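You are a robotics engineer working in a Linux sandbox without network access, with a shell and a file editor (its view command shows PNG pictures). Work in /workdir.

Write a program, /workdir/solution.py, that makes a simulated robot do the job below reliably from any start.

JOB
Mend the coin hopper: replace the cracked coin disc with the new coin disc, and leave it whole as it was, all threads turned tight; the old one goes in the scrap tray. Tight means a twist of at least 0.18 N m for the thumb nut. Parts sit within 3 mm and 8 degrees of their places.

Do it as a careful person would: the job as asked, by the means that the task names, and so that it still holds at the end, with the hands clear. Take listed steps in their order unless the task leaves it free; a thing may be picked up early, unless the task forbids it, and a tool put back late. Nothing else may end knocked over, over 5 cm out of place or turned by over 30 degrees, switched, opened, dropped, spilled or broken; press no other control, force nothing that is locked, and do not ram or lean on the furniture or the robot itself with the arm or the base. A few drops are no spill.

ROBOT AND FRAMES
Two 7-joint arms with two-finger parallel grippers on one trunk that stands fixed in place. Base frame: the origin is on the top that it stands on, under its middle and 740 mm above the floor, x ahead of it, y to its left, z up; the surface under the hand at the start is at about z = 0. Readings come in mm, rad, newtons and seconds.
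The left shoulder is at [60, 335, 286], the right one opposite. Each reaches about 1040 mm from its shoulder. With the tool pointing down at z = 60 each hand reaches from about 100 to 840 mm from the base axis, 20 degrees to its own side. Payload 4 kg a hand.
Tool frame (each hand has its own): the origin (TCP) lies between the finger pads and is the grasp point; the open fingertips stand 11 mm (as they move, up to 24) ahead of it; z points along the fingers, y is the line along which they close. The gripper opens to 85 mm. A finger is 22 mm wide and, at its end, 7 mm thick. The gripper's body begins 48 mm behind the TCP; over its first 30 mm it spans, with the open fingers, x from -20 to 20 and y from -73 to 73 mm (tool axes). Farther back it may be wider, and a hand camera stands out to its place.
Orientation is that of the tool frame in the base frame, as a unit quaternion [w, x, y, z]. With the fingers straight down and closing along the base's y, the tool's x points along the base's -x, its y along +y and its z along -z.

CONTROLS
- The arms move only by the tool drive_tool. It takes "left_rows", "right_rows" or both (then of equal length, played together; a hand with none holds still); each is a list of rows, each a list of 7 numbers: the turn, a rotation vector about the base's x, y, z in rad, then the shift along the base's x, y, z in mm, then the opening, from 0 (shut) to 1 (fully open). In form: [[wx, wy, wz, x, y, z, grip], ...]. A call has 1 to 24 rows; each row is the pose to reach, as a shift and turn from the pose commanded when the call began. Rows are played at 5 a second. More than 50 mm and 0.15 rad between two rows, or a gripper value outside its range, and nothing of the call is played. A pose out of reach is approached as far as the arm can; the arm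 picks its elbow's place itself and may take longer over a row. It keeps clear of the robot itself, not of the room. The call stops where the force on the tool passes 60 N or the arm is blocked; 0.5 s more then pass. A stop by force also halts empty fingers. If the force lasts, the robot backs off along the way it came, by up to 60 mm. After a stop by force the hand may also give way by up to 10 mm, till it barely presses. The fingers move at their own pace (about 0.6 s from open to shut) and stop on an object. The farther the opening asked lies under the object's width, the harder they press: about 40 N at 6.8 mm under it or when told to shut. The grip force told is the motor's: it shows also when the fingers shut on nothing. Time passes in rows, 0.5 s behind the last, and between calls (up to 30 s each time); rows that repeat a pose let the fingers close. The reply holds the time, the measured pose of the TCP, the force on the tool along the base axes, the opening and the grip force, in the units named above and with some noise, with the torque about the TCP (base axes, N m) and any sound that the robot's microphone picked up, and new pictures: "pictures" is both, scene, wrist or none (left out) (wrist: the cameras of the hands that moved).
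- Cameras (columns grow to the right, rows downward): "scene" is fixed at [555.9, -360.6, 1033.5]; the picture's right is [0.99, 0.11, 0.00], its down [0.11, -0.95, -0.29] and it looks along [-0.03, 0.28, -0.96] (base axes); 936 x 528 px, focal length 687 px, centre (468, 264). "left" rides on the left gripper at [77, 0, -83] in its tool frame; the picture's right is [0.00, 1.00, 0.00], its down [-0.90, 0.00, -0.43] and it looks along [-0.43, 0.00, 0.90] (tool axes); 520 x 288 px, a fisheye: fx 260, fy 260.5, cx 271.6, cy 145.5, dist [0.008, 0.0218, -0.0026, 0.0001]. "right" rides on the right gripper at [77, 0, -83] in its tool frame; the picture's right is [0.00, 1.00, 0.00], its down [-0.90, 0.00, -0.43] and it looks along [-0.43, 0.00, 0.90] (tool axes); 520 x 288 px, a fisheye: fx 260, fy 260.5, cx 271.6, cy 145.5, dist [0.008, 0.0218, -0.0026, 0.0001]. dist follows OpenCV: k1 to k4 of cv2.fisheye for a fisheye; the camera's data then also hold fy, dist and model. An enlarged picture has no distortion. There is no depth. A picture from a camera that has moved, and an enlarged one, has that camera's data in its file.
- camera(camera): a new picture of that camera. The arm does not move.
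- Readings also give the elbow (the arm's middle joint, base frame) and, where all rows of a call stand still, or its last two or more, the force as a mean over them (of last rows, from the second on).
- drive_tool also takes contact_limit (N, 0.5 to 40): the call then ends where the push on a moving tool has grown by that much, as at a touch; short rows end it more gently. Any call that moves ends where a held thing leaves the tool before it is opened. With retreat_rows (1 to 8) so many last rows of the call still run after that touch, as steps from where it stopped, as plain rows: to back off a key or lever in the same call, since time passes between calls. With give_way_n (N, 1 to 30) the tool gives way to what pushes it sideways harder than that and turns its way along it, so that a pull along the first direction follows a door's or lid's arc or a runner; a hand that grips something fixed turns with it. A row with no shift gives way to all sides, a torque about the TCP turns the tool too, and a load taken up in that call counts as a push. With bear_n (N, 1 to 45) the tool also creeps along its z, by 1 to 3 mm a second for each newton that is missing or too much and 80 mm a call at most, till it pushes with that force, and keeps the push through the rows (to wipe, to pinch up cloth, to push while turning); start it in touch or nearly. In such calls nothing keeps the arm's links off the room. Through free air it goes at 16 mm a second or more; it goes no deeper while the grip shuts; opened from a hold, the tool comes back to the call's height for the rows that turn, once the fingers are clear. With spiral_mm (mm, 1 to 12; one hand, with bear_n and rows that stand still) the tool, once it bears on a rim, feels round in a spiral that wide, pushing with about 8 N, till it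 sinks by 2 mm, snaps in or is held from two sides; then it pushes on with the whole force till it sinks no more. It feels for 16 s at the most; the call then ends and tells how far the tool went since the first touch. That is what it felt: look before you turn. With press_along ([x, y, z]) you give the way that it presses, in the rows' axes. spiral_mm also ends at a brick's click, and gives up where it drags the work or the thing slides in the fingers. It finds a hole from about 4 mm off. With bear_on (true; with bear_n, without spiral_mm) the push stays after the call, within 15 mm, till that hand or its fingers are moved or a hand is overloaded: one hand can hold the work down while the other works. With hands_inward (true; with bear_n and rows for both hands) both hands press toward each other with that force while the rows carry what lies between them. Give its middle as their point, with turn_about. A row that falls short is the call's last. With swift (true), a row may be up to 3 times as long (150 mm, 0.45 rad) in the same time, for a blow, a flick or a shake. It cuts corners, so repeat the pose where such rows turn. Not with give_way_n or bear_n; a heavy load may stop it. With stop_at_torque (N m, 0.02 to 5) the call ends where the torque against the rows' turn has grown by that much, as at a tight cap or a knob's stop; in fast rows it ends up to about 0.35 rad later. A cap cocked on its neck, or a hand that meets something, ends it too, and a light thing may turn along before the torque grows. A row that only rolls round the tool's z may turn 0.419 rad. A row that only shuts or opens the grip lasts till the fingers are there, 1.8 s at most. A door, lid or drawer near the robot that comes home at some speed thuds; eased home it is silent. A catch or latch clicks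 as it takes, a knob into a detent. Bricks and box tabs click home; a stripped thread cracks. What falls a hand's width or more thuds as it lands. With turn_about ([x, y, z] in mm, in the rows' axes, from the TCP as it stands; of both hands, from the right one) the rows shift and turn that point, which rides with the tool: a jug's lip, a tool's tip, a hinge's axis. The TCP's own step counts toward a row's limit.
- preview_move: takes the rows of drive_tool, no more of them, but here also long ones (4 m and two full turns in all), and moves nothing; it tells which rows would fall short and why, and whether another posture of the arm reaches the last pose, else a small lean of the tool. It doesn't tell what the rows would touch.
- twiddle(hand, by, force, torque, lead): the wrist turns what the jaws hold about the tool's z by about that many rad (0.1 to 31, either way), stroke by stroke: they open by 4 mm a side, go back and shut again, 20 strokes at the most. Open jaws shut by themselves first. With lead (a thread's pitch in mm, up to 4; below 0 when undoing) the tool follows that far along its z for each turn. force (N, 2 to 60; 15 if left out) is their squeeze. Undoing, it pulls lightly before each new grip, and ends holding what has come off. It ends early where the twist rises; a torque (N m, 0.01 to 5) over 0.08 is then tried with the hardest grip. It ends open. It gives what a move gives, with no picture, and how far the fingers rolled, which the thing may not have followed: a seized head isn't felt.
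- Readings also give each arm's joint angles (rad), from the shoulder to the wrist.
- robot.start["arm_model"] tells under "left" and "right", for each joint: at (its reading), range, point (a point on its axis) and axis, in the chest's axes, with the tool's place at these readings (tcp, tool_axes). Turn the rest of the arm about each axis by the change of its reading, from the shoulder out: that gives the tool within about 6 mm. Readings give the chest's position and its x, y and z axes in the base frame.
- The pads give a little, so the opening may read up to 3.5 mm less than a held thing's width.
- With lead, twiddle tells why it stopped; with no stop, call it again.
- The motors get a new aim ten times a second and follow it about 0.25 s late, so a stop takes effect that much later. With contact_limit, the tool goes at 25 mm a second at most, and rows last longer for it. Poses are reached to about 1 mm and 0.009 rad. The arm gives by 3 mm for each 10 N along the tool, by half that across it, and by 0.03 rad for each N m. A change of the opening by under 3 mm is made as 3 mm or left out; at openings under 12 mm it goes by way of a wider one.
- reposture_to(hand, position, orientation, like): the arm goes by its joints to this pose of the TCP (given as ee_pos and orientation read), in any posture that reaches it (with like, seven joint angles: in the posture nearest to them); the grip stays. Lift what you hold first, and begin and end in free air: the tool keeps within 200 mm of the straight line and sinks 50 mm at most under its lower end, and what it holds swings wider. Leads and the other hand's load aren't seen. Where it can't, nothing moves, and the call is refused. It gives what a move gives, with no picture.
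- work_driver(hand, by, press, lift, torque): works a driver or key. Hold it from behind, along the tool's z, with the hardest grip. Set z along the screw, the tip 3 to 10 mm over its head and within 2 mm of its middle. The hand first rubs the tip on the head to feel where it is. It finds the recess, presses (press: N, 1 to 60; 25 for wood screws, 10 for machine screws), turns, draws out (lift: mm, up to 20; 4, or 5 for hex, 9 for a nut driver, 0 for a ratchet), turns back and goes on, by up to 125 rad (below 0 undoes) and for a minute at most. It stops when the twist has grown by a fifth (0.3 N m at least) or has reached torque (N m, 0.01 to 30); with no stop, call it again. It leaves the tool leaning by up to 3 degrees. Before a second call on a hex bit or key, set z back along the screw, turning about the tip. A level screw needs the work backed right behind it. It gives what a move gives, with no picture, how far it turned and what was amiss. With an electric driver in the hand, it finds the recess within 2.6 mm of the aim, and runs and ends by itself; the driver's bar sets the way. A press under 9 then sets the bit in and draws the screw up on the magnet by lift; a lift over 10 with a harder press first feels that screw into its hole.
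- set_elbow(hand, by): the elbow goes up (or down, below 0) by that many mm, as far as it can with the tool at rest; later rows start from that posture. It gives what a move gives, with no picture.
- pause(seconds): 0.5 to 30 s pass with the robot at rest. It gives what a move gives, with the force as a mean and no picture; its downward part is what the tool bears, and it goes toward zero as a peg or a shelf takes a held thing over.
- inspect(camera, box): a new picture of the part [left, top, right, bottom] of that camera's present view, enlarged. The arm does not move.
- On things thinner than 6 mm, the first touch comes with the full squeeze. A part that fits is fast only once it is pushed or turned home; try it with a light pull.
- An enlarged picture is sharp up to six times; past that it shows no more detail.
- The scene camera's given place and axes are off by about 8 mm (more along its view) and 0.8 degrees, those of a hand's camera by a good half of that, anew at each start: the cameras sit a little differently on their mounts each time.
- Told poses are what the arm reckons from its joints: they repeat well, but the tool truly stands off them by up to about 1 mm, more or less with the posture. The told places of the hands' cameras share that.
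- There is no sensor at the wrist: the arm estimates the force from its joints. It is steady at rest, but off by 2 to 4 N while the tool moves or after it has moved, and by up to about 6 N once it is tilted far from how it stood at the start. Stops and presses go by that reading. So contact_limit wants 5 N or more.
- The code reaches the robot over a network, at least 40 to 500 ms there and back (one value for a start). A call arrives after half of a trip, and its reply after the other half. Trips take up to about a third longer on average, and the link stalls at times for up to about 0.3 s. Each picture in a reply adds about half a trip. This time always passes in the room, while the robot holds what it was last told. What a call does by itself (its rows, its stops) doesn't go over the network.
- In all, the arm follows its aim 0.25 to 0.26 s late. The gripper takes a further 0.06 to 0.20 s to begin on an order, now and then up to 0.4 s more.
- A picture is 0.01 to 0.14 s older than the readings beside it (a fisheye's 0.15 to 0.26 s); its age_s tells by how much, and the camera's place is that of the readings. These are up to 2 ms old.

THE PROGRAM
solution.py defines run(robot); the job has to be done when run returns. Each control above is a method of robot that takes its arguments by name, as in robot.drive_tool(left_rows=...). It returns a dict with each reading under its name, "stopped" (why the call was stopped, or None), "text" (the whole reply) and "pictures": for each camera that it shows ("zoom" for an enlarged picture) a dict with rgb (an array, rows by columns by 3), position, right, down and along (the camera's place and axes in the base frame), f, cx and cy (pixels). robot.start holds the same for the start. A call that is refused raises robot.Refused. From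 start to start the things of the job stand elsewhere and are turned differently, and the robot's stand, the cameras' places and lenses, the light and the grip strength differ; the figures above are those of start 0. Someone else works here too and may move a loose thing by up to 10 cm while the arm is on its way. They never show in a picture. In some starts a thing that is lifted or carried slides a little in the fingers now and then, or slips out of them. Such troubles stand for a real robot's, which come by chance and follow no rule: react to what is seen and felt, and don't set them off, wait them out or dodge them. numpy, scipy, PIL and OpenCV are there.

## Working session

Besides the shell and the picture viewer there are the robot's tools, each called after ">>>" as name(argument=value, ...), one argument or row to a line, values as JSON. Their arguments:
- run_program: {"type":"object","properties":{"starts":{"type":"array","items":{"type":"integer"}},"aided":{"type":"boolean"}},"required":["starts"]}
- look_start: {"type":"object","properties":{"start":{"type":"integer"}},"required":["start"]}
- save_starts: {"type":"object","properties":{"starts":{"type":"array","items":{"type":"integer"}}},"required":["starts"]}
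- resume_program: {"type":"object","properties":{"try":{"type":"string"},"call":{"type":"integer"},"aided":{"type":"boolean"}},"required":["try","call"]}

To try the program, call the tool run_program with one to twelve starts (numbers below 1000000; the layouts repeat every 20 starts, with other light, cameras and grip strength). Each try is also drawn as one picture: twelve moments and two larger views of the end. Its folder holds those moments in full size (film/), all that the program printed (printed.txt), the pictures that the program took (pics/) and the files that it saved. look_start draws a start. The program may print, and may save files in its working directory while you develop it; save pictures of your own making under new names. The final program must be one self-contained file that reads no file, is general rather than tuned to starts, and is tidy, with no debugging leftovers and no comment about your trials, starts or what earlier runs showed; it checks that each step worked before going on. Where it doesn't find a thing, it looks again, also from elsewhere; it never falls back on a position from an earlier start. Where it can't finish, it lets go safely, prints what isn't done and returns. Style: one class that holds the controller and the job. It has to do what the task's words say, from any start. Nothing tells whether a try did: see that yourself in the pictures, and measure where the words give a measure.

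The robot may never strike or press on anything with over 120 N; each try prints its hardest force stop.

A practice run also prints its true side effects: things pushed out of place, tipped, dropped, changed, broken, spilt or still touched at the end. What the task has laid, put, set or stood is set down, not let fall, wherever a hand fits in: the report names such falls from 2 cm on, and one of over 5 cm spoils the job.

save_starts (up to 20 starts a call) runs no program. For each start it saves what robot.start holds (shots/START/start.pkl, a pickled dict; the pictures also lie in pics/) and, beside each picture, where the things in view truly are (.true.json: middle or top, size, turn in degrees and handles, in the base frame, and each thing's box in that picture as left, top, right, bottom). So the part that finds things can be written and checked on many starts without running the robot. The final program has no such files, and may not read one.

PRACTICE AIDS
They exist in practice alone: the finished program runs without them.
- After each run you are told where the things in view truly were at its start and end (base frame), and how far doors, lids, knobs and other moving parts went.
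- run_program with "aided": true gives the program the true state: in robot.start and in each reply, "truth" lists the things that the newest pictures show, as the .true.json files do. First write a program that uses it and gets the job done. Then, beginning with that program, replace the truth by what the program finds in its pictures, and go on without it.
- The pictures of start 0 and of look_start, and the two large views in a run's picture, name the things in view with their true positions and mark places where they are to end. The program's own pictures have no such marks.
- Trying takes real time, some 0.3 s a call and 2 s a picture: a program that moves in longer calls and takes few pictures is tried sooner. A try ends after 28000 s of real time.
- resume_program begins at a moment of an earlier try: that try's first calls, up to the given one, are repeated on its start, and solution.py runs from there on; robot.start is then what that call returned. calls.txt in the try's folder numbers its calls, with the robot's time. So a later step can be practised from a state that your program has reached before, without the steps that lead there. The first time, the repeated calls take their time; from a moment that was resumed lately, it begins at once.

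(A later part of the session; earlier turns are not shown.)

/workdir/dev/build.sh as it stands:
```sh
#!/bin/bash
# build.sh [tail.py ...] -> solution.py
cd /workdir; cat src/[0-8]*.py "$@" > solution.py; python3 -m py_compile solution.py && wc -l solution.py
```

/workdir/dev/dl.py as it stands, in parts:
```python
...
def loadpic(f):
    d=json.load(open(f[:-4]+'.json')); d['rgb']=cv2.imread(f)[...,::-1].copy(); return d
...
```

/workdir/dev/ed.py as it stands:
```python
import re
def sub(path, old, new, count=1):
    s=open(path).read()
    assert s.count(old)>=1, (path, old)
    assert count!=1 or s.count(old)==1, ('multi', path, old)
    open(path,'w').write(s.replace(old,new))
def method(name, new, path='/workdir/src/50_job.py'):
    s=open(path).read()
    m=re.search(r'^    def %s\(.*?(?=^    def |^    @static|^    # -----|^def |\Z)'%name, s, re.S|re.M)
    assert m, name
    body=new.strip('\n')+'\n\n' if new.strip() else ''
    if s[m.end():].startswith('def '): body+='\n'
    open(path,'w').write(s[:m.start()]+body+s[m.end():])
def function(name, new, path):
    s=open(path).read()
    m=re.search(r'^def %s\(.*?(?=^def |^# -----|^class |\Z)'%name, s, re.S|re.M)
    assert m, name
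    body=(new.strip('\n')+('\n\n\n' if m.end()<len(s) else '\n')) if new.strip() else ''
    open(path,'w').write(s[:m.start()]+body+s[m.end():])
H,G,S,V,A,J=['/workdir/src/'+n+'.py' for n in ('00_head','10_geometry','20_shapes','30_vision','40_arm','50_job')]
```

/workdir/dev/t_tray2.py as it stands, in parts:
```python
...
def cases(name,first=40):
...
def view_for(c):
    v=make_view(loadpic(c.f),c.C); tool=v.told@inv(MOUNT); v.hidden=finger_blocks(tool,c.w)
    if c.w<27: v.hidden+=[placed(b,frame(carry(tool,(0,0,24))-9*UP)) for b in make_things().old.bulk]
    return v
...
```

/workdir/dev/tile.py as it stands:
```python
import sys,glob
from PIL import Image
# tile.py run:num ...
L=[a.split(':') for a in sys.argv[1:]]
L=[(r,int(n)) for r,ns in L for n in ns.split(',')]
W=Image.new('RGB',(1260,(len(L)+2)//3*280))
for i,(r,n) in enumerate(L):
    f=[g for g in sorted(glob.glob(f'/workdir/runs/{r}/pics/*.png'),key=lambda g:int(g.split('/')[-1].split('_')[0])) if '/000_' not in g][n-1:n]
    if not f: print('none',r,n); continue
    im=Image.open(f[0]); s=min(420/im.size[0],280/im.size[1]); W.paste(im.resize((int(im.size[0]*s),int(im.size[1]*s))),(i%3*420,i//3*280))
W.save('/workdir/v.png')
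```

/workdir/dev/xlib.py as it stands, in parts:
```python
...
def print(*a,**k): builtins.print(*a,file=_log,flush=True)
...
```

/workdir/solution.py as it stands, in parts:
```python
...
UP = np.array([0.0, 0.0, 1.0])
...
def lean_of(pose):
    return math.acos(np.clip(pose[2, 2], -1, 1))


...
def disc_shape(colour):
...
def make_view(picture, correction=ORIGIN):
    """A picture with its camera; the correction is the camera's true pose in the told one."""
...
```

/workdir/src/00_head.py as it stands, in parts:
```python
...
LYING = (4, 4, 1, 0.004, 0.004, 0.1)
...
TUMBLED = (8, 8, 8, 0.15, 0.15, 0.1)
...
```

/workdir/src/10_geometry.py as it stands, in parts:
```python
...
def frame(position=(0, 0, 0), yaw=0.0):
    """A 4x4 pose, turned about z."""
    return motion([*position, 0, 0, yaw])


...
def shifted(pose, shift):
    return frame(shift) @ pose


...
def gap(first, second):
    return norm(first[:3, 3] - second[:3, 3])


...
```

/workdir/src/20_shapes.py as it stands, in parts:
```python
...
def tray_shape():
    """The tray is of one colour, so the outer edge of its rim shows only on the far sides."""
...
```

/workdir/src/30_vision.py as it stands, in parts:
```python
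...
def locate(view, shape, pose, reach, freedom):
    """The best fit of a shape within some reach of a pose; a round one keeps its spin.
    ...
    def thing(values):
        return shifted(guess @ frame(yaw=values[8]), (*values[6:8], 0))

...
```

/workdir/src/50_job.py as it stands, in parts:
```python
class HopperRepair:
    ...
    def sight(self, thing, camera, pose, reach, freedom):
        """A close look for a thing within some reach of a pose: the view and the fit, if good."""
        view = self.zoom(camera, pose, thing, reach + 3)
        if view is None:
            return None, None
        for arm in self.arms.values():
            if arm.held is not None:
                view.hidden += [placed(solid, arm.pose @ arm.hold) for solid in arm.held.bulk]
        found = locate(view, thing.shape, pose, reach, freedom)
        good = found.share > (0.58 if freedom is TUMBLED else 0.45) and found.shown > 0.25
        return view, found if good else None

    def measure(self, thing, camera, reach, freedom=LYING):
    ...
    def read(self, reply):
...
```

```bash
cd /workdir && python3 - <<'E'
exec(open('/workdir/dev/ed.py').read())
sub(J,'''        good = found.share > (0.58 if freedom is TUMBLED else 0.45) and found.shown > 0.25
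''','''        good = found.share > {TUMBLED: 0.58, LYING: 0.5}.get(freedom, 0.45) and found.shown > 0.25
''')
E
grep "scrap tray" runs/043_start273/log.txt | cut -c1-150; for r in runs/04[6789]_start*; do if grep -q Stopped $r/printed.txt; then echo "== $r"; grep -E "Trouble|Stopped" $r/printed.txt | cut -c1-90 | uniq -c | tail -5; grep DROP $r/log.txt | tail -2 | cut -c1-200; fi; done; cat runs/04[789]_start*/log.txt | grep DROP | grep -v " scene " | sed -E 's/array//g; s/ +/ /g' | cut -c1-130 | awk '{print $2,$3}' | sort | uniq -c
```

```text
   SIGHT scrap tray share 0.85/1.01 cpu 0.2 [  23.3 -153.8    5.8] -19.0 lean 0.3 
   SIGHT scrap tray share 0.66/0.62 cpu 0.5 [   4.8 -152.9   -0. ] -19.0 lean 0.0 
   SIGHT scrap tray share 0.57/0.64 cpu 0.3 [   5.5 -153.    -0. ] -19.0 lean 0.0 
>>> Done: lay the cracked disc in the scrap tray.
== runs/048_start260
      1 Trouble: the cracked coin disc slipped out of the fingers.
      1 Trouble: the cracked coin disc doesn't come to rest where it should.
      1 Trouble: the cracked coin disc slipped out of the fingers.
      2 Trouble: the stirrer slipped out of the fingers.
      1 Stopped: the stirrer is out of reach. Not done: fit the stirrer; fit the spindle cap; fit 
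   DROP stirrer scene from [-35.  18. 113.] to [(array([-225.,   92.,    7.]), 0)]
   DROP stirrer right from [-35.  18. 113.] to [(array([-225.,   92.,    7.]), 0)]
== runs/048_start263
      1 Trouble: the first thumb nut slipped out of the fingers.
      1 Trouble: the second thumb nut slipped out of the fingers.
      2 Trouble: the second thumb nut can't be found.
      1 Stopped: the second thumb nut can't be found. Not done: take off the second thumb nut; tak
   DROP second thumb nut scene from [ -86. -117.   85.] to [(array([-89.,  -1.,  73.]), 0), (array([213.,   1.,   9.]), 0)]
   DROP second thumb nut left from [ -86. -117.   85.] to [(array([-89.,  -1.,  73.]), 0), (array([213.,   1.,   9.]), 0)]
== runs/048_start264
      1 Trouble: the bowl slipped out of the fingers.
      2 Trouble: the bowl can't be found.
      1 Stopped: the bowl can't be found. Not done: take off the bowl; take off the spindle cap; t
   DROP bowl scene from [ -86. -118.  138.] to [(array([ -17., -254.,   28.]), 180)]
   DROP bowl left from [ -86. -118.  138.] to [(array([ -17., -254.,   28.]), 180)]
== runs/048_start265
      1 Trouble: the first thumb nut slipped out of the fingers.
      1 Trouble: the bowl slipped out of the fingers.
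      2 Trouble: the bowl can't be found.
      1 Stopped: the bowl can't be found. Not done: take off the bowl; take off the spindle cap; t
   DROP bowl scene from [ -58. -165.  140.] to [(array([  0.,  -1., 166.]), 0)]
   DROP bowl right from [ -58. -165.  140.] to [(array([  0.,  -1., 166.]), 0)]
== runs/048_start269
      1 Trouble: the stirrer slipped out of the fingers.
      1 Trouble: the cracked coin disc slipped out of the fingers.
      1 Trouble: the new coin disc slipped out of the fingers.
      1 Trouble: the second thumb nut slipped out of the fingers.
      1 Stopped: the second thumb nut is out of reach. Not done: fit the second thumb nut; clear t
   DROP second thumb nut scene from [-47.  -8. 136.] to [(array([ 66., -50.,  59.]), 90), (array([88.,  0., 67.]), 0)]
   DROP second thumb nut right from [-47.  -8. 136.] to [(array([ 66., -50.,  59.]), 90), (array([88.,  0., 67.]), 0)]
== runs/048_start276
      1 Trouble: the stirrer slipped out of the fingers.
      1 Trouble: the cracked coin disc slipped out of the fingers.
      1 Trouble: the stirrer slipped out of the fingers.
      1 Trouble: the spindle cap slipped out of the fingers.
      1 Stopped: the spindle cap is out of reach. Not done: fit the spindle cap; fit the bowl; fit
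   DROP spindle cap scene from [ -0.   0. 104.] to [(array([ 22., -19.,  59.]), 70)]
   DROP spindle cap right from [ -0.   0. 104.] to [(array([ 22., -19.,  59.]), 70)]
== runs/048_start279
      1 Trouble: the first thumb nut slipped out of the fingers.
      8 Trouble: row 1 steps farther than a row can; nothing moved.
      1 Stopped: too many tries to take off the second thumb nut. Not done: take off the second th
   DROP first thumb nut scene from [ 95.   5. 113.] to [(array([-89.,  -0.,  67.]), 0), (array([160., -48.,   9.]), 0)]
   DROP first thumb nut right from [ 95.   5. 113.] to [(array([-89.,  -0.,  67.]), 0), (array([160., -48.,   9.]), 0)]
== runs/049_start286
      1 Trouble: the first thumb nut slipped out of the fingers.
      1 Trouble: the second thumb nut slipped out of the fingers.
      1 Trouble: the stirrer slipped out of the fingers.
      1 Trouble: the new coin disc slipped out of the fingers.
      1 Stopped: the stirrer is out of reach. Not done: fit the stirrer; fit the spindle cap; fit 
   DROP new coin disc scene from [-2. -0. 95.] to [(array([-1.,  0., 56.]), 0)]
   DROP new coin disc right from [-2. -0. 95.] to [(array([-1.,  0., 56.]), 0)]
== runs/049_start287
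      3 Trouble: the first thumb nut slipped out of the fingers.
      2 Trouble: the cracked coin disc slipped out of the fingers.
      1 Trouble: the new coin disc slipped out of the fingers.
      1 Stopped: the new coin disc is out of reach. Not done: fit the new coin disc; fit the stirr
   DROP new coin disc scene from [287. 158. 108.] to [(array([355., 176.,  41.]), 12)]
   DROP new coin disc right from [287. 158. 108.] to [(array([355., 176.,  41.]), 12)]
== runs/049_start292
      1 Trouble: the first thumb nut slipped out of the fingers.
      2 Trouble: the second thumb nut slipped out of the fingers.
      1 Trouble: the spindle cap slipped out of the fingers.
      1 Trouble: the stirrer slipped out of the fingers.
      1 Stopped: the spindle cap is out of reach. Not done: fit the spindle cap; fit the bowl; fit
   DROP stirrer scene from [-216.   96.   25.] to [(array([-203.,   78.,    7.]), 0)]
   DROP stirrer right from [-216.   96.   25.] to [(array([-203.,   78.,    7.]), 0)]
      1 bowl left
      7 bowl right
     14 cracked coin
     22 first thumb
     11 new coin
     22 second thumb
      9 spindle cap
     11 stirrer right
```

```bash
cd /workdir && cat > /tmp/t.py <<'E'
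__name__='x'
exec(open('/workdir/dev/t_tray2.py').read())
sh=tray_shape(); rng=np.random.default_rng(0); bad=0; cs=[c for c in cases('scrap tray',36) if c.w<27]
for c in cs:
    if c.run=='043_start273': c.pose=frame((19.5,-157,0),math.radians(-19))
    v=view_for(c); r=locate(v,sh,shifted(c.pose,(*rng.uniform(-10,10,2),0)),30,LYING)
    if gap(r.pose,c.pose)>1.5 or r.share<.66 or c.run=='043_start273': print(c.run,c.n,c.share,round(r.share,2),gap(r.pose,c.pose).round(1))
print(len(cs))
E
python3 /tmp/t.py; for r in 286 287 292; do grep -E "SIGHT (stirrer|new coin|spindle)" -B1 runs/049_start$r/log.txt | grep -A1 inspect | grep -v "^--" | paste - - | sed -E 's/.*pic ([0-9]+)/\1/; s/ +/ /g' | cut -c1-140 | grep -E "$( [ $r = 286 ] && echo stirrer || ( [ $r = 287 ] && echo 'new coin' || echo spindle ))" | tail -3; done
```

```text
036_start214 32 0.56 0.71 1.6
036_start218 32 0.66 0.62 1.8
037_start222 42 0.59 0.9 2.4
037_start233 32 0.67 0.64 1.8
038_start75 34 0.64 0.75 2.3
039_start75 44 0.64 0.71 2.0
041_start253 32 0.63 0.61 4.7
041_start255 32 0.63 0.71 1.8
041_start259 32 0.63 0.71 2.1
043_start273 32 0.66 0.68 1.0
043_start275 33 0.62 0.8 2.0
044_start13 67 0.67 0.66 15.3
044_start15 41 0.55 0.72 1.7
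044_start19 47 0.65 0.76 1.6
045_start68 72 0.76 0.54 1.9
048_start274 133 0.67 0.64 0.2
049_start292 52 0.8 0.6 2.5
78
28	 SIGHT stirrer share 0.86/0.94 cpu 0.4 [230.1 149.5 65. ] -89.8 lean 0.0 err [ 0.1 -0.5 -0. ] yaw 0.2 tilt 0
33	 SIGHT stirrer share 0.61/1.05 cpu 16.1 [302.3 53.8 4.4] -68.9 lean 89.2 err [-0.8 -1.8 -7.5] yaw 11.1 tilt 90
35	 SIGHT stirrer share 0.85/1.04 cpu 9.7 [307.6 55.3 3.6] -63.1 lean 89.8 err [ 4.5 -0.5 -8.4] yaw 16.9 tilt 90
73	 SIGHT new coin disc share 0.85/0.94 cpu 0.5 [ 348. -480.9 -0. ] -26.6 lean 0.0 err [ 0. 0.1 -0.5] yaw 0.4 tilt 0
74	 SIGHT new coin disc share 0.73/0.90 cpu 0.6 [ 348. -481.1 -0. ] -26.6 lean 0.0 err [ 0. -0.1 -0.5] yaw 0.4 tilt 0
78	 SIGHT new coin disc share 0.84/0.87 cpu 8.0 [ 356. -358. 35.8] 6.8 lean 168.2 err [ 0.1 -3.9 -14.5] yaw 8.8 tilt 12
38	 SIGHT spindle cap share 1.00/0.82 cpu 0.3 [399.9 -19.8 80. ] 0.2 lean 0.0 err [-0.1 0.2 0.5] yaw 0.0 tilt 0
43	 SIGHT spindle cap share 0.82/0.98 cpu 7.1 [251.5 8.6 9.9] 30.2 lean 89.9 err [ 0. 0.2 -1.1] yaw -0.0 tilt 90
```

```bash
cd /workdir && grep "scrap tray" runs/044_start13/log.txt runs/041_start253/log.txt | cut -c1-150; python3 dev/tile.py 049_start286:32,33,35 049_start287:77,78 049_start292:42,43 048_start269:59 044_start13:67
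```

```text
runs/044_start13/log.txt:   SIGHT scrap tray share 0.81/1.03 cpu 0.2 [   8.4 -158.1    7.3] -19.0 lean 0.4 
runs/044_start13/log.txt:   SIGHT scrap tray share 0.67/0.61 cpu 0.5 [   5.5 -153.1   -0. ] -19.0 lean 0.0 err [-13.5   3.9  -0.5] yaw 0.0 tilt 0
runs/044_start13/log.txt:>>> Done: lay the cracked disc in the scrap tray.
runs/041_start253/log.txt:   SIGHT scrap tray share 0.72/1.03 cpu 0.2 [  38.8 -162.3   -5.8] -18.8 lean 0.6 
runs/041_start253/log.txt:   SIGHT scrap tray share 0.63/0.59 cpu 0.6 [  16.2 -156.8   -0. ] -18.9 lean 0.0 
runs/041_start253/log.txt:   SIGHT scrap tray share 0.57/0.63 cpu 0.4 [  15.7 -155.5   -0. ] -18.9 lean 0.0 
runs/041_start253/log.txt:>>> Done: lay the cracked disc in the scrap tray.
```

View /workdir/v.png

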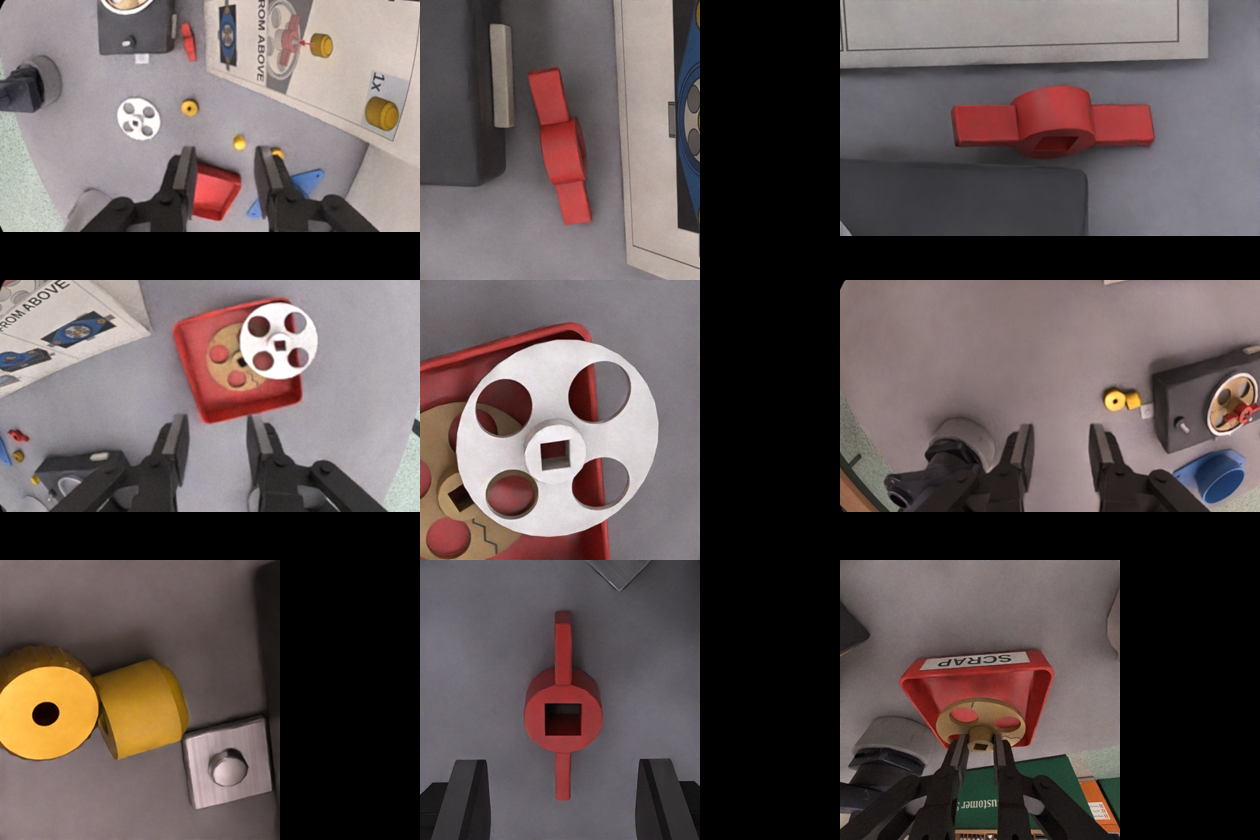

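```bash
cd /workdir && n=0; for r in runs/0[2-5]*_start*; do if ! grep -q "DROP INJ\|EXER" $r/solution.py 2>/dev/null; then n=$((n+1)); if grep -q "slipped\|left the tool" $r/printed.txt; then echo "${r#runs/} $(grep -o "the [a-z ]* slipped" $r/printed.txt | sed 's/the //; s/ slipped//; s/ thumb//; s/ coin//; s/spindle //' | tr '\n' ',') $(grep -o "Stopped: [^.]*" $r/printed.txt | cut -c1-60)"; fi; fi; done | tail -45; for r in runs/0[2-5]*_start*; do grep -L "DROP INJ\|EXER" $r/solution.py; done | wc -l; cat > /tmp/t.py <<'E'
exec(open('/workdir/dev/dl.py').read())
pics=[g for g in sorted(glob.glob('/workdir/runs/049_start287/pics/*.png'),key=lambda g:int(g.split('/')[-1].split('_')[0])) if '/000_' not in g]
v=make_view(loadpic(pics[77])); sh=disc_shape('white')
c=v.pose[:3,3]; d=v.pose[:3,:3]@np.r_[(np.array(v.rgb.shape[1::-1])/2-v.centre)/v.focal,1]; p=c+d*(5-c[2])/d[2]
for yaw in (0,.4,.8,1.2):
    r=locate(v,sh,frame(p-5*UP,yaw),14,TUMBLED); print(round(r.share,2),round(r.shown,2),r.pose[:3,3],round(math.degrees(lean_of(r.pose))))
    r=locate(v,sh,r.pose,14,TUMBLED); print('  again',round(r.share,2),round(r.shown,2),r.pose[:3,3],round(math.degrees(lean_of(r.pose))))
E
python3 /tmp/t.py
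```

```text
030_start59 second nut, 
033_start104 first nut, 
033_start108 second nut, 
035_start115 first nut,cracked disc, 
036_start200 cap,bowl, 
036_start203 first nut,bowl, 
036_start211 second nut, Stopped: the second thumb nut can't be found
036_start212 stirrer, 
037_start211 first nut,second nut, 
041_start241 first nut, 
043_start270 first nut, 
043_start275 first nut,second nut, 
050_start307 first nut,first nut,second nut, 
050_start313 second nut, Stopped: the second thumb nut is out of reach
051_start310 cap,bowl, 
051_start314 second nut,second nut,stirrer, 
051_start317 second nut,second nut,second nut, 
051_start318 bowl, 
051_start333 first nut,first nut, 
051_start353 second nut,second nut, 
052_start353 second nut,second nut, 
124
0.84 0.88 [ 363.16 -358.54   36.01] 169
  again 0.91 0.97 [ 363.19 -359.54   31.08] 11
0.35 0.87 [ 362.55 -359.2    28.08] 166
  again 0.91 0.97 [ 363.19 -359.55   31.06] 11
0.25 0.88 [ 370.32 -356.61   23.14] 153
  again 0.84 0.88 [ 363.15 -358.55   35.96] 168
0.84 0.88 [ 363.15 -358.54   35.97] 169
  again 0.92 0.97 [ 363.18 -359.55   31.07] 11
```

```bash
cd /workdir && python3 - <<'E'
exec(open('/workdir/dev/ed.py').read())
sub(J,'''        found = locate(view, thing.shape, pose, reach, freedom)
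''','''        found = locate(view, thing.shape, pose, reach, freedom)
        if freedom is TUMBLED and thing.shape.period and gap(found.pose, pose) > reach:
            found = locate(view, thing.shape, found.pose, reach, freedom)
''')
E
bash dev/build.sh dev/tail.py
```

```text
1970 solution.py
```

>>> run_program(
  starts=[333,373,346,327,329,335,359,323,325,338,322,324],
  aided=true,
)

```text
start 333: the program ran to its end; ended at 938 s after 527 calls; force stops 0; side effects: none; picture: runs/053_start333/film.png
truly, at the start (base frame, mm): coin disc middle [211.0, -268.0, 10.0], turned 58.0 degrees; stirrer middle [180.0, 0.0, 72.0], turned -90.0 degrees; hopper bowl middle [180.0, 0.0, 81.0], turned -90.0 degrees; spindle cap middle [180.0, 0.0, 89.0], turned -90.0 degrees; thumb nut middle [180.0, 88.0, 67.0], turned -90.0 degrees; thumb nut middle [180.0, -88.0, 67.0], turned -90.0 degrees; cracked coin disc middle [180.0, 0.0, 56.0], turned -90.0 degrees; scrap top [19.0, -157.0, 4.0], turned 71.0 degrees; coin hopper leaflet middle [468.0, 68.0, 133.0], turned -82.0 degrees
truly, at the end (base frame, mm): coin disc middle [180.0, 0.0, 56.0], turned 0.0 degrees; stirrer middle [180.0, 0.0, 72.0], turned -91.0 degrees; hopper bowl middle [181.0, 0.0, 81.0], turned -90.0 degrees; spindle cap middle [180.0, 0.0, 89.0], turned -90.0 degrees; thumb nut middle [180.0, 88.0, 67.0], turned 18.0 degrees; thumb nut middle [180.0, -88.0, 67.0], turned -33.0 degrees; cracked coin disc middle [19.0, -165.0, 14.0], turned 1.0 degrees; scrap top [19.0, -157.0, 4.0], turned 71.0 degrees; scrap tray middle [19.0, -157.0, 18.0], turned 71.0 degrees; coin hopper leaflet middle [468.0, 68.0, 133.0], turned -82.0 degrees
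The hopper is mended.
t 938 calls 527 pics 53 cpu 46 main left

start 373: the program ran to its end; ended at 1246 s after 614 calls; force stops 0; side effects: none; picture: runs/053_start373/film.png
truly, at the start (base frame, mm): coin disc middle [211.0, -268.0, 10.0], turned 58.0 degrees; stirrer middle [180.0, 0.0, 72.0], turned -90.0 degrees; hopper bowl middle [180.0, 0.0, 81.0], turned -90.0 degrees; spindle cap middle [180.0, 0.0, 89.0], turned -90.0 degrees; thumb nut middle [180.0, 88.0, 67.0], turned -90.0 degrees; thumb nut middle [180.0, -88.0, 67.0], turned -90.0 degrees; cracked coin disc middle [180.0, 0.0, 56.0], turned -90.0 degrees; scrap top [19.0, -157.0, 4.0], turned 71.0 degrees; coin hopper leaflet middle [468.0, 68.0, 133.0], turned -82.0 degrees
truly, at the end (base frame, mm): coin disc middle [180.0, 0.0, 56.0], turned 0.0 degrees; stirrer middle [180.0, 0.0, 72.0], turned -90.0 degrees; hopper bowl middle [180.0, 0.0, 81.0], turned -90.0 degrees; spindle cap middle [180.0, 0.0, 89.0], turned -90.0 degrees; thumb nut middle [180.0, 88.0, 67.0], turned 145.0 degrees; thumb nut middle [180.0, -88.0, 67.0], turned -65.0 degrees; cracked coin disc middle [18.0, -165.0, 14.0], turned 1.0 degrees; scrap top [19.0, -157.0, 4.0], turned 71.0 degrees; scrap tray middle [19.0, -157.0, 18.0], turned 71.0 degrees; coin hopper leaflet middle [468.0, 68.0, 133.0], turned -82.0 degrees
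Trouble: the second thumb nut slipped out of the fingers.
The hopper is mended.
t 1246 calls 614 pics 64 cpu 82 main left

start 346: the program ran to its end; ended at 1217 s after 622 calls; force stops 0; side effects: none; picture: runs/053_start346/film.png
truly, at the start (base frame, mm): coin disc middle [214.0, -79.0, 10.0], turned 80.0 degrees; stirrer middle [230.0, 150.0, 72.0], turned -90.0 degrees; hopper bowl middle [230.0, 150.0, 81.0], turned -90.0 degrees; spindle cap middle [230.0, 150.0, 89.0], turned -90.0 degrees; thumb nut middle [230.0, 238.0, 67.0], turned -90.0 degrees; thumb nut middle [230.0, 62.0, 67.0], turned -90.0 degrees; cracked coin disc middle [230.0, 150.0, 56.0], turned -90.0 degrees; scrap top [335.0, -233.0, 4.0], turned -107.0 degrees; coin hopper leaflet middle [417.0, 228.0, 133.0], turned -86.0 degrees; scrap tray middle [335.0, -233.0, 18.0], turned -107.0 degrees
truly, at the end (base frame, mm): coin disc middle [230.0, 150.0, 56.0], turned 90.0 degrees; stirrer middle [231.0, 150.0, 72.0], turned -90.0 degrees; hopper bowl middle [230.0, 150.0, 81.0], turned -90.0 degrees; spindle cap middle [230.0, 150.0, 89.0], turned -105.0 degrees; thumb nut middle [230.0, 238.0, 67.0], turned -79.0 degrees; thumb nut middle [230.0, 62.0, 67.0], turned -63.0 degrees; cracked coin disc middle [336.0, -232.0, 14.0], turned -137.0 degrees; scrap top [335.0, -233.0, 4.0], turned -107.0 degrees; coin hopper leaflet middle [417.0, 228.0, 133.0], turned -86.0 degrees
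Trouble: the spindle cap slipped out of the fingers.
Trouble: the views of the spindle cap are too few or don't agree.
The hopper is mended.
t 1217 calls 622 pics 67 cpu 55 main right

start 327: the program ran to its end; ended at 1073 s after 599 calls; force stops 0; side effects: none; picture: runs/053_start327/film.png
truly, at the start (base frame, mm): coin disc middle [154.0, -219.0, 10.0], turned 38.0 degrees; stirrer middle [180.0, 0.0, 72.0], turned -90.0 degrees; hopper bowl middle [180.0, 0.0, 81.0], turned -90.0 degrees; spindle cap middle [180.0, 0.0, 89.0], turned -90.0 degrees; thumb nut middle [180.0, 88.0, 67.0], turned -90.0 degrees; thumb nut middle [180.0, -88.0, 67.0], turned -90.0 degrees; cracked coin disc middle [180.0, 0.0, 56.0], turned -90.0 degrees; scrap top [338.0, -316.0, 4.0], turned -88.0 degrees; coin hopper leaflet middle [484.0, -10.0, 133.0], turned -89.0 degrees; scrap tray middle [338.0, -316.0, 18.0], turned -88.0 degrees
truly, at the end (base frame, mm): coin disc middle [180.0, 0.0, 56.0], turned 0.0 degrees; stirrer middle [180.0, 0.0, 72.0], turned -91.0 degrees; hopper bowl middle [180.0, 0.0, 81.0], turned -90.0 degrees; spindle cap middle [180.0, 0.0, 89.0], turned -89.0 degrees; thumb nut middle [180.0, 88.0, 67.0], turned -11.0 degrees; thumb nut middle [180.0, -88.0, 67.0], turned -24.0 degrees; cracked coin disc middle [339.0, -308.0, 14.0], turned -98.0 degrees; scrap top [338.0, -316.0, 4.0], turned -88.0 degrees; coin hopper leaflet middle [484.0, -10.0, 133.0], turned -89.0 degrees; scrap tray middle [338.0, -316.0, 18.0], turned -88.0 degrees
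Trouble: the second thumb nut slipped out of the fingers.
Trouble: the fingers aren't on the stirrer as they should be.
The hopper is mended.
t 1073 calls 599 pics 72 cpu 99 main left

start 329: the program ran to its end; ended at 835 s after 445 calls; force stops 0; side effects: none; picture: runs/053_start329/film.png
truly, at the start (base frame, mm): coin disc middle [125.0, 88.0, 10.0], turned -28.0 degrees; stirrer middle [280.0, 200.0, 72.0], turned -90.0 degrees; hopper bowl middle [280.0, 200.0, 81.0], turned -90.0 degrees; spindle cap middle [280.0, 200.0, 89.0], turned -90.0 degrees; thumb nut middle [280.0, 288.0, 67.0], turned -90.0 degrees; thumb nut middle [280.0, 112.0, 67.0], turned -90.0 degrees; cracked coin disc middle [280.0, 200.0, 56.0], turned -90.0 degrees; scrap top [295.0, -188.0, 4.0], turned -112.0 degrees; coin hopper leaflet middle [488.0, 287.0, 133.0], turned -92.0 degrees; scrap tray middle [295.0, -188.0, 18.0], turned -112.0 degrees
truly, at the end (base frame, mm): coin disc middle [281.0, 200.0, 56.0], turned 0.0 degrees; stirrer middle [280.0, 200.0, 72.0], turned -90.0 degrees; hopper bowl middle [280.0, 200.0, 81.0], turned -90.0 degrees; spindle cap middle [280.0, 200.0, 89.0], turned -89.0 degrees; thumb nut middle [280.0, 288.0, 67.0], turned 81.0 degrees; thumb nut middle [280.0, 112.0, 67.0], turned 35.0 degrees; cracked coin disc middle [296.0, -187.0, 14.0], turned -122.0 degrees; coin hopper leaflet middle [488.0, 287.0, 133.0], turned -92.0 degrees
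The hopper is mended.
t 835 calls 445 pics 63 cpu 41 main right

start 335: the program ran to its end; ended at 859 s after 412 calls; force stops 0; side effects: none; picture: runs/053_start335/film.png
truly, at the start (base frame, mm): coin disc middle [156.0, 46.0, 10.0], turned 170.0 degrees; stirrer middle [339.0, 156.0, 72.0], turned -135.0 degrees; hopper bowl middle [339.0, 156.0, 81.0], turned -135.0 degrees; spindle cap middle [339.0, 156.0, 89.0], turned -135.0 degrees; thumb nut middle [402.0, 218.0, 67.0], turned -135.0 degrees; thumb nut middle [277.0, 93.0, 67.0], turned -135.0 degrees; cracked coin disc middle [339.0, 156.0, 56.0], turned -135.0 degrees; scrap top [79.0, -120.0, 4.0], turned -150.0 degrees; coin hopper leaflet middle [503.0, 10.0, 133.0], turned -142.0 degrees
truly, at the end (base frame, mm): coin disc middle [340.0, 156.0, 56.0], turned -135.0 degrees; stirrer middle [339.0, 156.0, 72.0], turned -135.0 degrees; hopper bowl middle [340.0, 156.0, 81.0], turned -135.0 degrees; spindle cap middle [339.0, 156.0, 89.0], turned -136.0 degrees; thumb nut middle [402.0, 218.0, 67.0], turned 84.0 degrees; thumb nut middle [277.0, 93.0, 67.0], turned -152.0 degrees; cracked coin disc middle [73.0, -125.0, 14.0], turned -130.0 degrees; scrap top [79.0, -120.0, 4.0], turned -150.0 degrees; coin hopper leaflet middle [503.0, 10.0, 133.0], turned -142.0 degrees
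Trouble: the bowl slipped out of the fingers.
The hopper is mended.
t 859 calls 412 pics 61 cpu 50 main left

start 359: the program ran to its end; ended at 1034 s after 575 calls; force stops 0; side effects: none; picture: runs/053_start359/film.png
truly, at the start (base frame, mm): coin disc middle [110.0, 24.0, 10.0], turned -173.0 degrees; stirrer middle [230.0, 150.0, 72.0], turned -90.0 degrees; hopper bowl middle [230.0, 150.0, 81.0], turned -90.0 degrees; spindle cap middle [230.0, 150.0, 89.0], turned -90.0 degrees; thumb nut middle [230.0, 238.0, 67.0], turned -90.0 degrees; thumb nut middle [230.0, 62.0, 67.0], turned -90.0 degrees; cracked coin disc middle [230.0, 150.0, 56.0], turned -90.0 degrees; scrap top [224.0, -189.0, 4.0], turned -111.0 degrees; coin hopper leaflet middle [563.0, 191.0, 133.0], turned -89.0 degrees; scrap tray middle [224.0, -189.0, 18.0], turned -111.0 degrees
truly, at the end (base frame, mm): coin disc middle [230.0, 150.0, 56.0], turned 90.0 degrees; stirrer middle [230.0, 150.0, 72.0], turned -90.0 degrees; hopper bowl middle [230.0, 150.0, 81.0], turned -90.0 degrees; spindle cap middle [230.0, 150.0, 89.0], turned -94.0 degrees; thumb nut middle [230.0, 238.0, 67.0], turned -81.0 degrees; thumb nut middle [230.0, 62.0, 67.0], turned -57.0 degrees; cracked coin disc middle [215.0, -193.0, 14.0], turned -141.0 degrees; scrap top [224.0, -189.0, 4.0], turned -111.0 degrees; coin hopper leaflet middle [563.0, 191.0, 133.0], turned -89.0 degrees
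The hopper is mended.
t 1034 calls 575 pics 59 cpu 50 main right

start 323: the program ran to its end; ended at 748 s after 368 calls; force stops 0; side effects: none; picture: runs/053_start323/film.png
truly, at the start (base frame, mm): coin disc middle [430.0, -99.0, 10.0], turned -29.0 degrees; stirrer middle [600.0, 20.0, 72.0], turned 180.0 degrees; hopper bowl middle [600.0, 20.0, 81.0], turned 180.0 degrees; spindle cap middle [600.0, 20.0, 89.0], turned 180.0 degrees; thumb nut middle [688.0, 20.0, 67.0], turned 180.0 degrees; thumb nut middle [512.0, 20.0, 67.0], turned 180.0 degrees; cracked coin disc middle [600.0, 20.0, 56.0], turned 180.0 degrees; scrap top [255.0, 64.0, 4.0], turned 168.0 degrees; scrap tray middle [255.0, 64.0, 18.0], turned 168.0 degrees; coin hopper leaflet middle [711.0, -293.0, 133.0], turned 175.0 degrees
truly, at the end (base frame, mm): coin disc middle [600.0, 19.0, 56.0], turned 0.0 degrees; stirrer middle [600.0, 19.0, 72.0], turned 180.0 degrees; hopper bowl middle [601.0, 19.0, 81.0], turned 180.0 degrees; spindle cap middle [600.0, 20.0, 89.0], turned 180.0 degrees; thumb nut middle [688.0, 20.0, 67.0], turned -103.0 degrees; thumb nut middle [512.0, 20.0, 67.0], turned -143.0 degrees; cracked coin disc middle [256.0, 62.0, 14.0], turned 148.0 degrees; scrap top [255.0, 64.0, 4.0], turned 168.0 degrees; coin hopper leaflet middle [711.0, -293.0, 133.0], turned 175.0 degrees; scrap tray middle [255.0, 64.0, 18.0], turned 168.0 degrees
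The hopper is mended.
t 748 calls 368 pics 53 cpu 34 main left

start 325: the program ran to its end; ended at 826 s after 375 calls; force stops 0; side effects: none; picture: runs/053_start325/film.png
truly, at the start (base frame, mm): coin disc middle [597.0, -184.0, 10.0], turned 43.0 degrees; stirrer middle [500.0, -20.0, 72.0], turned 0.0 degrees; hopper bowl middle [500.0, -20.0, 81.0], turned 0.0 degrees; spindle cap middle [500.0, -20.0, 89.0], turned 0.0 degrees; thumb nut middle [412.0, -20.0, 67.0], turned 0.0 degrees; thumb nut middle [588.0, -20.0, 67.0], turned 0.0 degrees; cracked coin disc middle [500.0, -20.0, 56.0], turned 0.0 degrees; scrap top [823.0, 138.0, 4.0], turned 16.0 degrees; coin hopper leaflet middle [426.0, 203.0, 133.0], turned 14.0 degrees
truly, at the end (base frame, mm): coin disc middle [500.0, -20.0, 56.0], turned 90.0 degrees; stirrer middle [500.0, -20.0, 72.0], turned 0.0 degrees; hopper bowl middle [500.0, -20.0, 81.0], turned 0.0 degrees; spindle cap middle [500.0, -20.0, 89.0], turned 0.0 degrees; thumb nut middle [412.0, -20.0, 67.0], turned 72.0 degrees; thumb nut middle [588.0, -20.0, 67.0], turned 31.0 degrees; cracked coin disc middle [829.0, 149.0, 14.0], turned 76.0 degrees; scrap top [823.0, 138.0, 4.0], turned 16.0 degrees; coin hopper leaflet middle [426.0, 203.0, 133.0], turned 14.0 degrees; scrap tray middle [823.0, 138.0, 18.0], turned 16.0 degrees
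The hopper is mended.
t 826 calls 375 pics 53 cpu 35 main right

start 338: the program ran to its end; ended at 753 s after 383 calls; force stops 0; side effects: none; picture: runs/053_start338/film.png
truly, at the start (base frame, mm): coin disc middle [747.0, -113.0, 10.0], turned 115.0 degrees; stirrer middle [500.0, -20.0, 72.0], turned 0.0 degrees; hopper bowl middle [500.0, -20.0, 81.0], turned 0.0 degrees; spindle cap middle [500.0, -20.0, 89.0], turned 0.0 degrees; thumb nut middle [412.0, -20.0, 67.0], turned 0.0 degrees; thumb nut middle [588.0, -20.0, 67.0], turned 0.0 degrees; cracked coin disc middle [500.0, -20.0, 56.0], turned 0.0 degrees; scrap top [667.0, 102.0, 4.0], turned -137.0 degrees; coin hopper leaflet middle [461.0, 308.0, 133.0], turned -2.0 degrees; scrap tray middle [667.0, 102.0, 18.0], turned -137.0 degrees
truly, at the end (base frame, mm): coin disc middle [500.0, -20.0, 56.0], turned 90.0 degrees; stirrer middle [500.0, -20.0, 72.0], turned 0.0 degrees; hopper bowl middle [500.0, -20.0, 81.0], turned 0.0 degrees; spindle cap middle [500.0, -20.0, 89.0], turned -1.0 degrees; thumb nut middle [412.0, -20.0, 67.0], turned 57.0 degrees; thumb nut middle [588.0, -20.0, 67.0], turned 78.0 degrees; cracked coin disc middle [669.0, 102.0, 14.0], turned 43.0 degrees; scrap top [667.0, 102.0, 4.0], turned -137.0 degrees; scrap tray middle [667.0, 102.0, 18.0], turned -137.0 degrees; coin hopper leaflet middle [461.0, 308.0, 133.0], turned -2.0 degrees
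The hopper is mended.
t 753 calls 383 pics 56 cpu 38 main left

start 322: the program ran to its end; ended at 854 s after 365 calls; force stops 0; side effects: none; picture: runs/053_start322/film.png
truly, at the start (base frame, mm): coin disc middle [562.0, -153.0, 10.0], turned 57.0 degrees; stirrer middle [400.0, -20.0, 72.0], turned 0.0 degrees; hopper bowl middle [400.0, -20.0, 81.0], turned 0.0 degrees; spindle cap middle [400.0, -20.0, 89.0], turned 0.0 degrees; thumb nut middle [312.0, -20.0, 67.0], turned 0.0 degrees; thumb nut middle [488.0, -20.0, 67.0], turned 0.0 degrees; cracked coin disc middle [400.0, -20.0, 56.0], turned 0.0 degrees; scrap top [779.0, 41.0, 4.0], turned 25.0 degrees; coin hopper leaflet middle [418.0, 174.0, 133.0], turned -4.0 degrees
truly, at the end (base frame, mm): coin disc middle [400.0, -20.0, 56.0], turned 90.0 degrees; stirrer middle [400.0, -20.0, 72.0], turned 0.0 degrees; hopper bowl middle [400.0, -20.0, 81.0], turned 0.0 degrees; spindle cap middle [400.0, -20.0, 89.0], turned 2.0 degrees; thumb nut middle [343.0, -38.0, 67.0], turned -27.0 degrees; thumb nut middle [488.0, -20.0, 67.0], turned 67.0 degrees; cracked coin disc middle [773.0, 38.0, 14.0], turned 25.0 degrees; scrap top [779.0, 41.0, 4.0], turned 25.0 degrees; coin hopper leaflet middle [418.0, 174.0, 133.0], turned -4.0 degrees
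Trouble: the second thumb nut slipped out of the fingers.
Stopped: the second thumb nut is out of reach. Not done: fit the second thumb nut; clear the hands
t 853 calls 365 pics 71 cpu 101 main right

start 324: the program ran to its end; ended at 751 s after 385 calls; force stops 0; side effects: none; picture: runs/053_start324/film.png
truly, at the start (base frame, mm): coin disc middle [492.0, -174.0, 10.0], turned 172.0 degrees; stirrer middle [400.0, -20.0, 72.0], turned 0.0 degrees; hopper bowl middle [400.0, -20.0, 81.0], turned 0.0 degrees; spindle cap middle [400.0, -20.0, 89.0], turned 0.0 degrees; thumb nut middle [312.0, -20.0, 67.0], turned 0.0 degrees; thumb nut middle [488.0, -20.0, 67.0], turned 0.0 degrees; cracked coin disc middle [400.0, -20.0, 56.0], turned 0.0 degrees; scrap top [675.0, 91.0, 4.0], turned 0.0 degrees; coin hopper leaflet middle [289.0, 172.0, 133.0], turned -1.0 degrees; scrap tray middle [675.0, 91.0, 18.0], turned 0.0 degrees
truly, at the end (base frame, mm): coin disc middle [400.0, -20.0, 56.0], turned 180.0 degrees; stirrer middle [400.0, -20.0, 72.0], turned 0.0 degrees; hopper bowl middle [400.0, -20.0, 81.0], turned 0.0 degrees; spindle cap middle [400.0, -20.0, 89.0], turned 1.0 degrees; thumb nut middle [312.0, -20.0, 67.0], turned -137.0 degrees; thumb nut middle [488.0, -20.0, 67.0], turned 76.0 degrees; cracked coin disc middle [675.0, 100.0, 14.0], turned 20.0 degrees; scrap top [675.0, 91.0, 4.0], turned 0.0 degrees; coin hopper leaflet middle [289.0, 172.0, 133.0], turned -1.0 degrees; scrap tray middle [675.0, 91.0, 18.0], turned 0.0 degrees
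The hopper is mended.
t 751 calls 385 pics 53 cpu 34 main right
```

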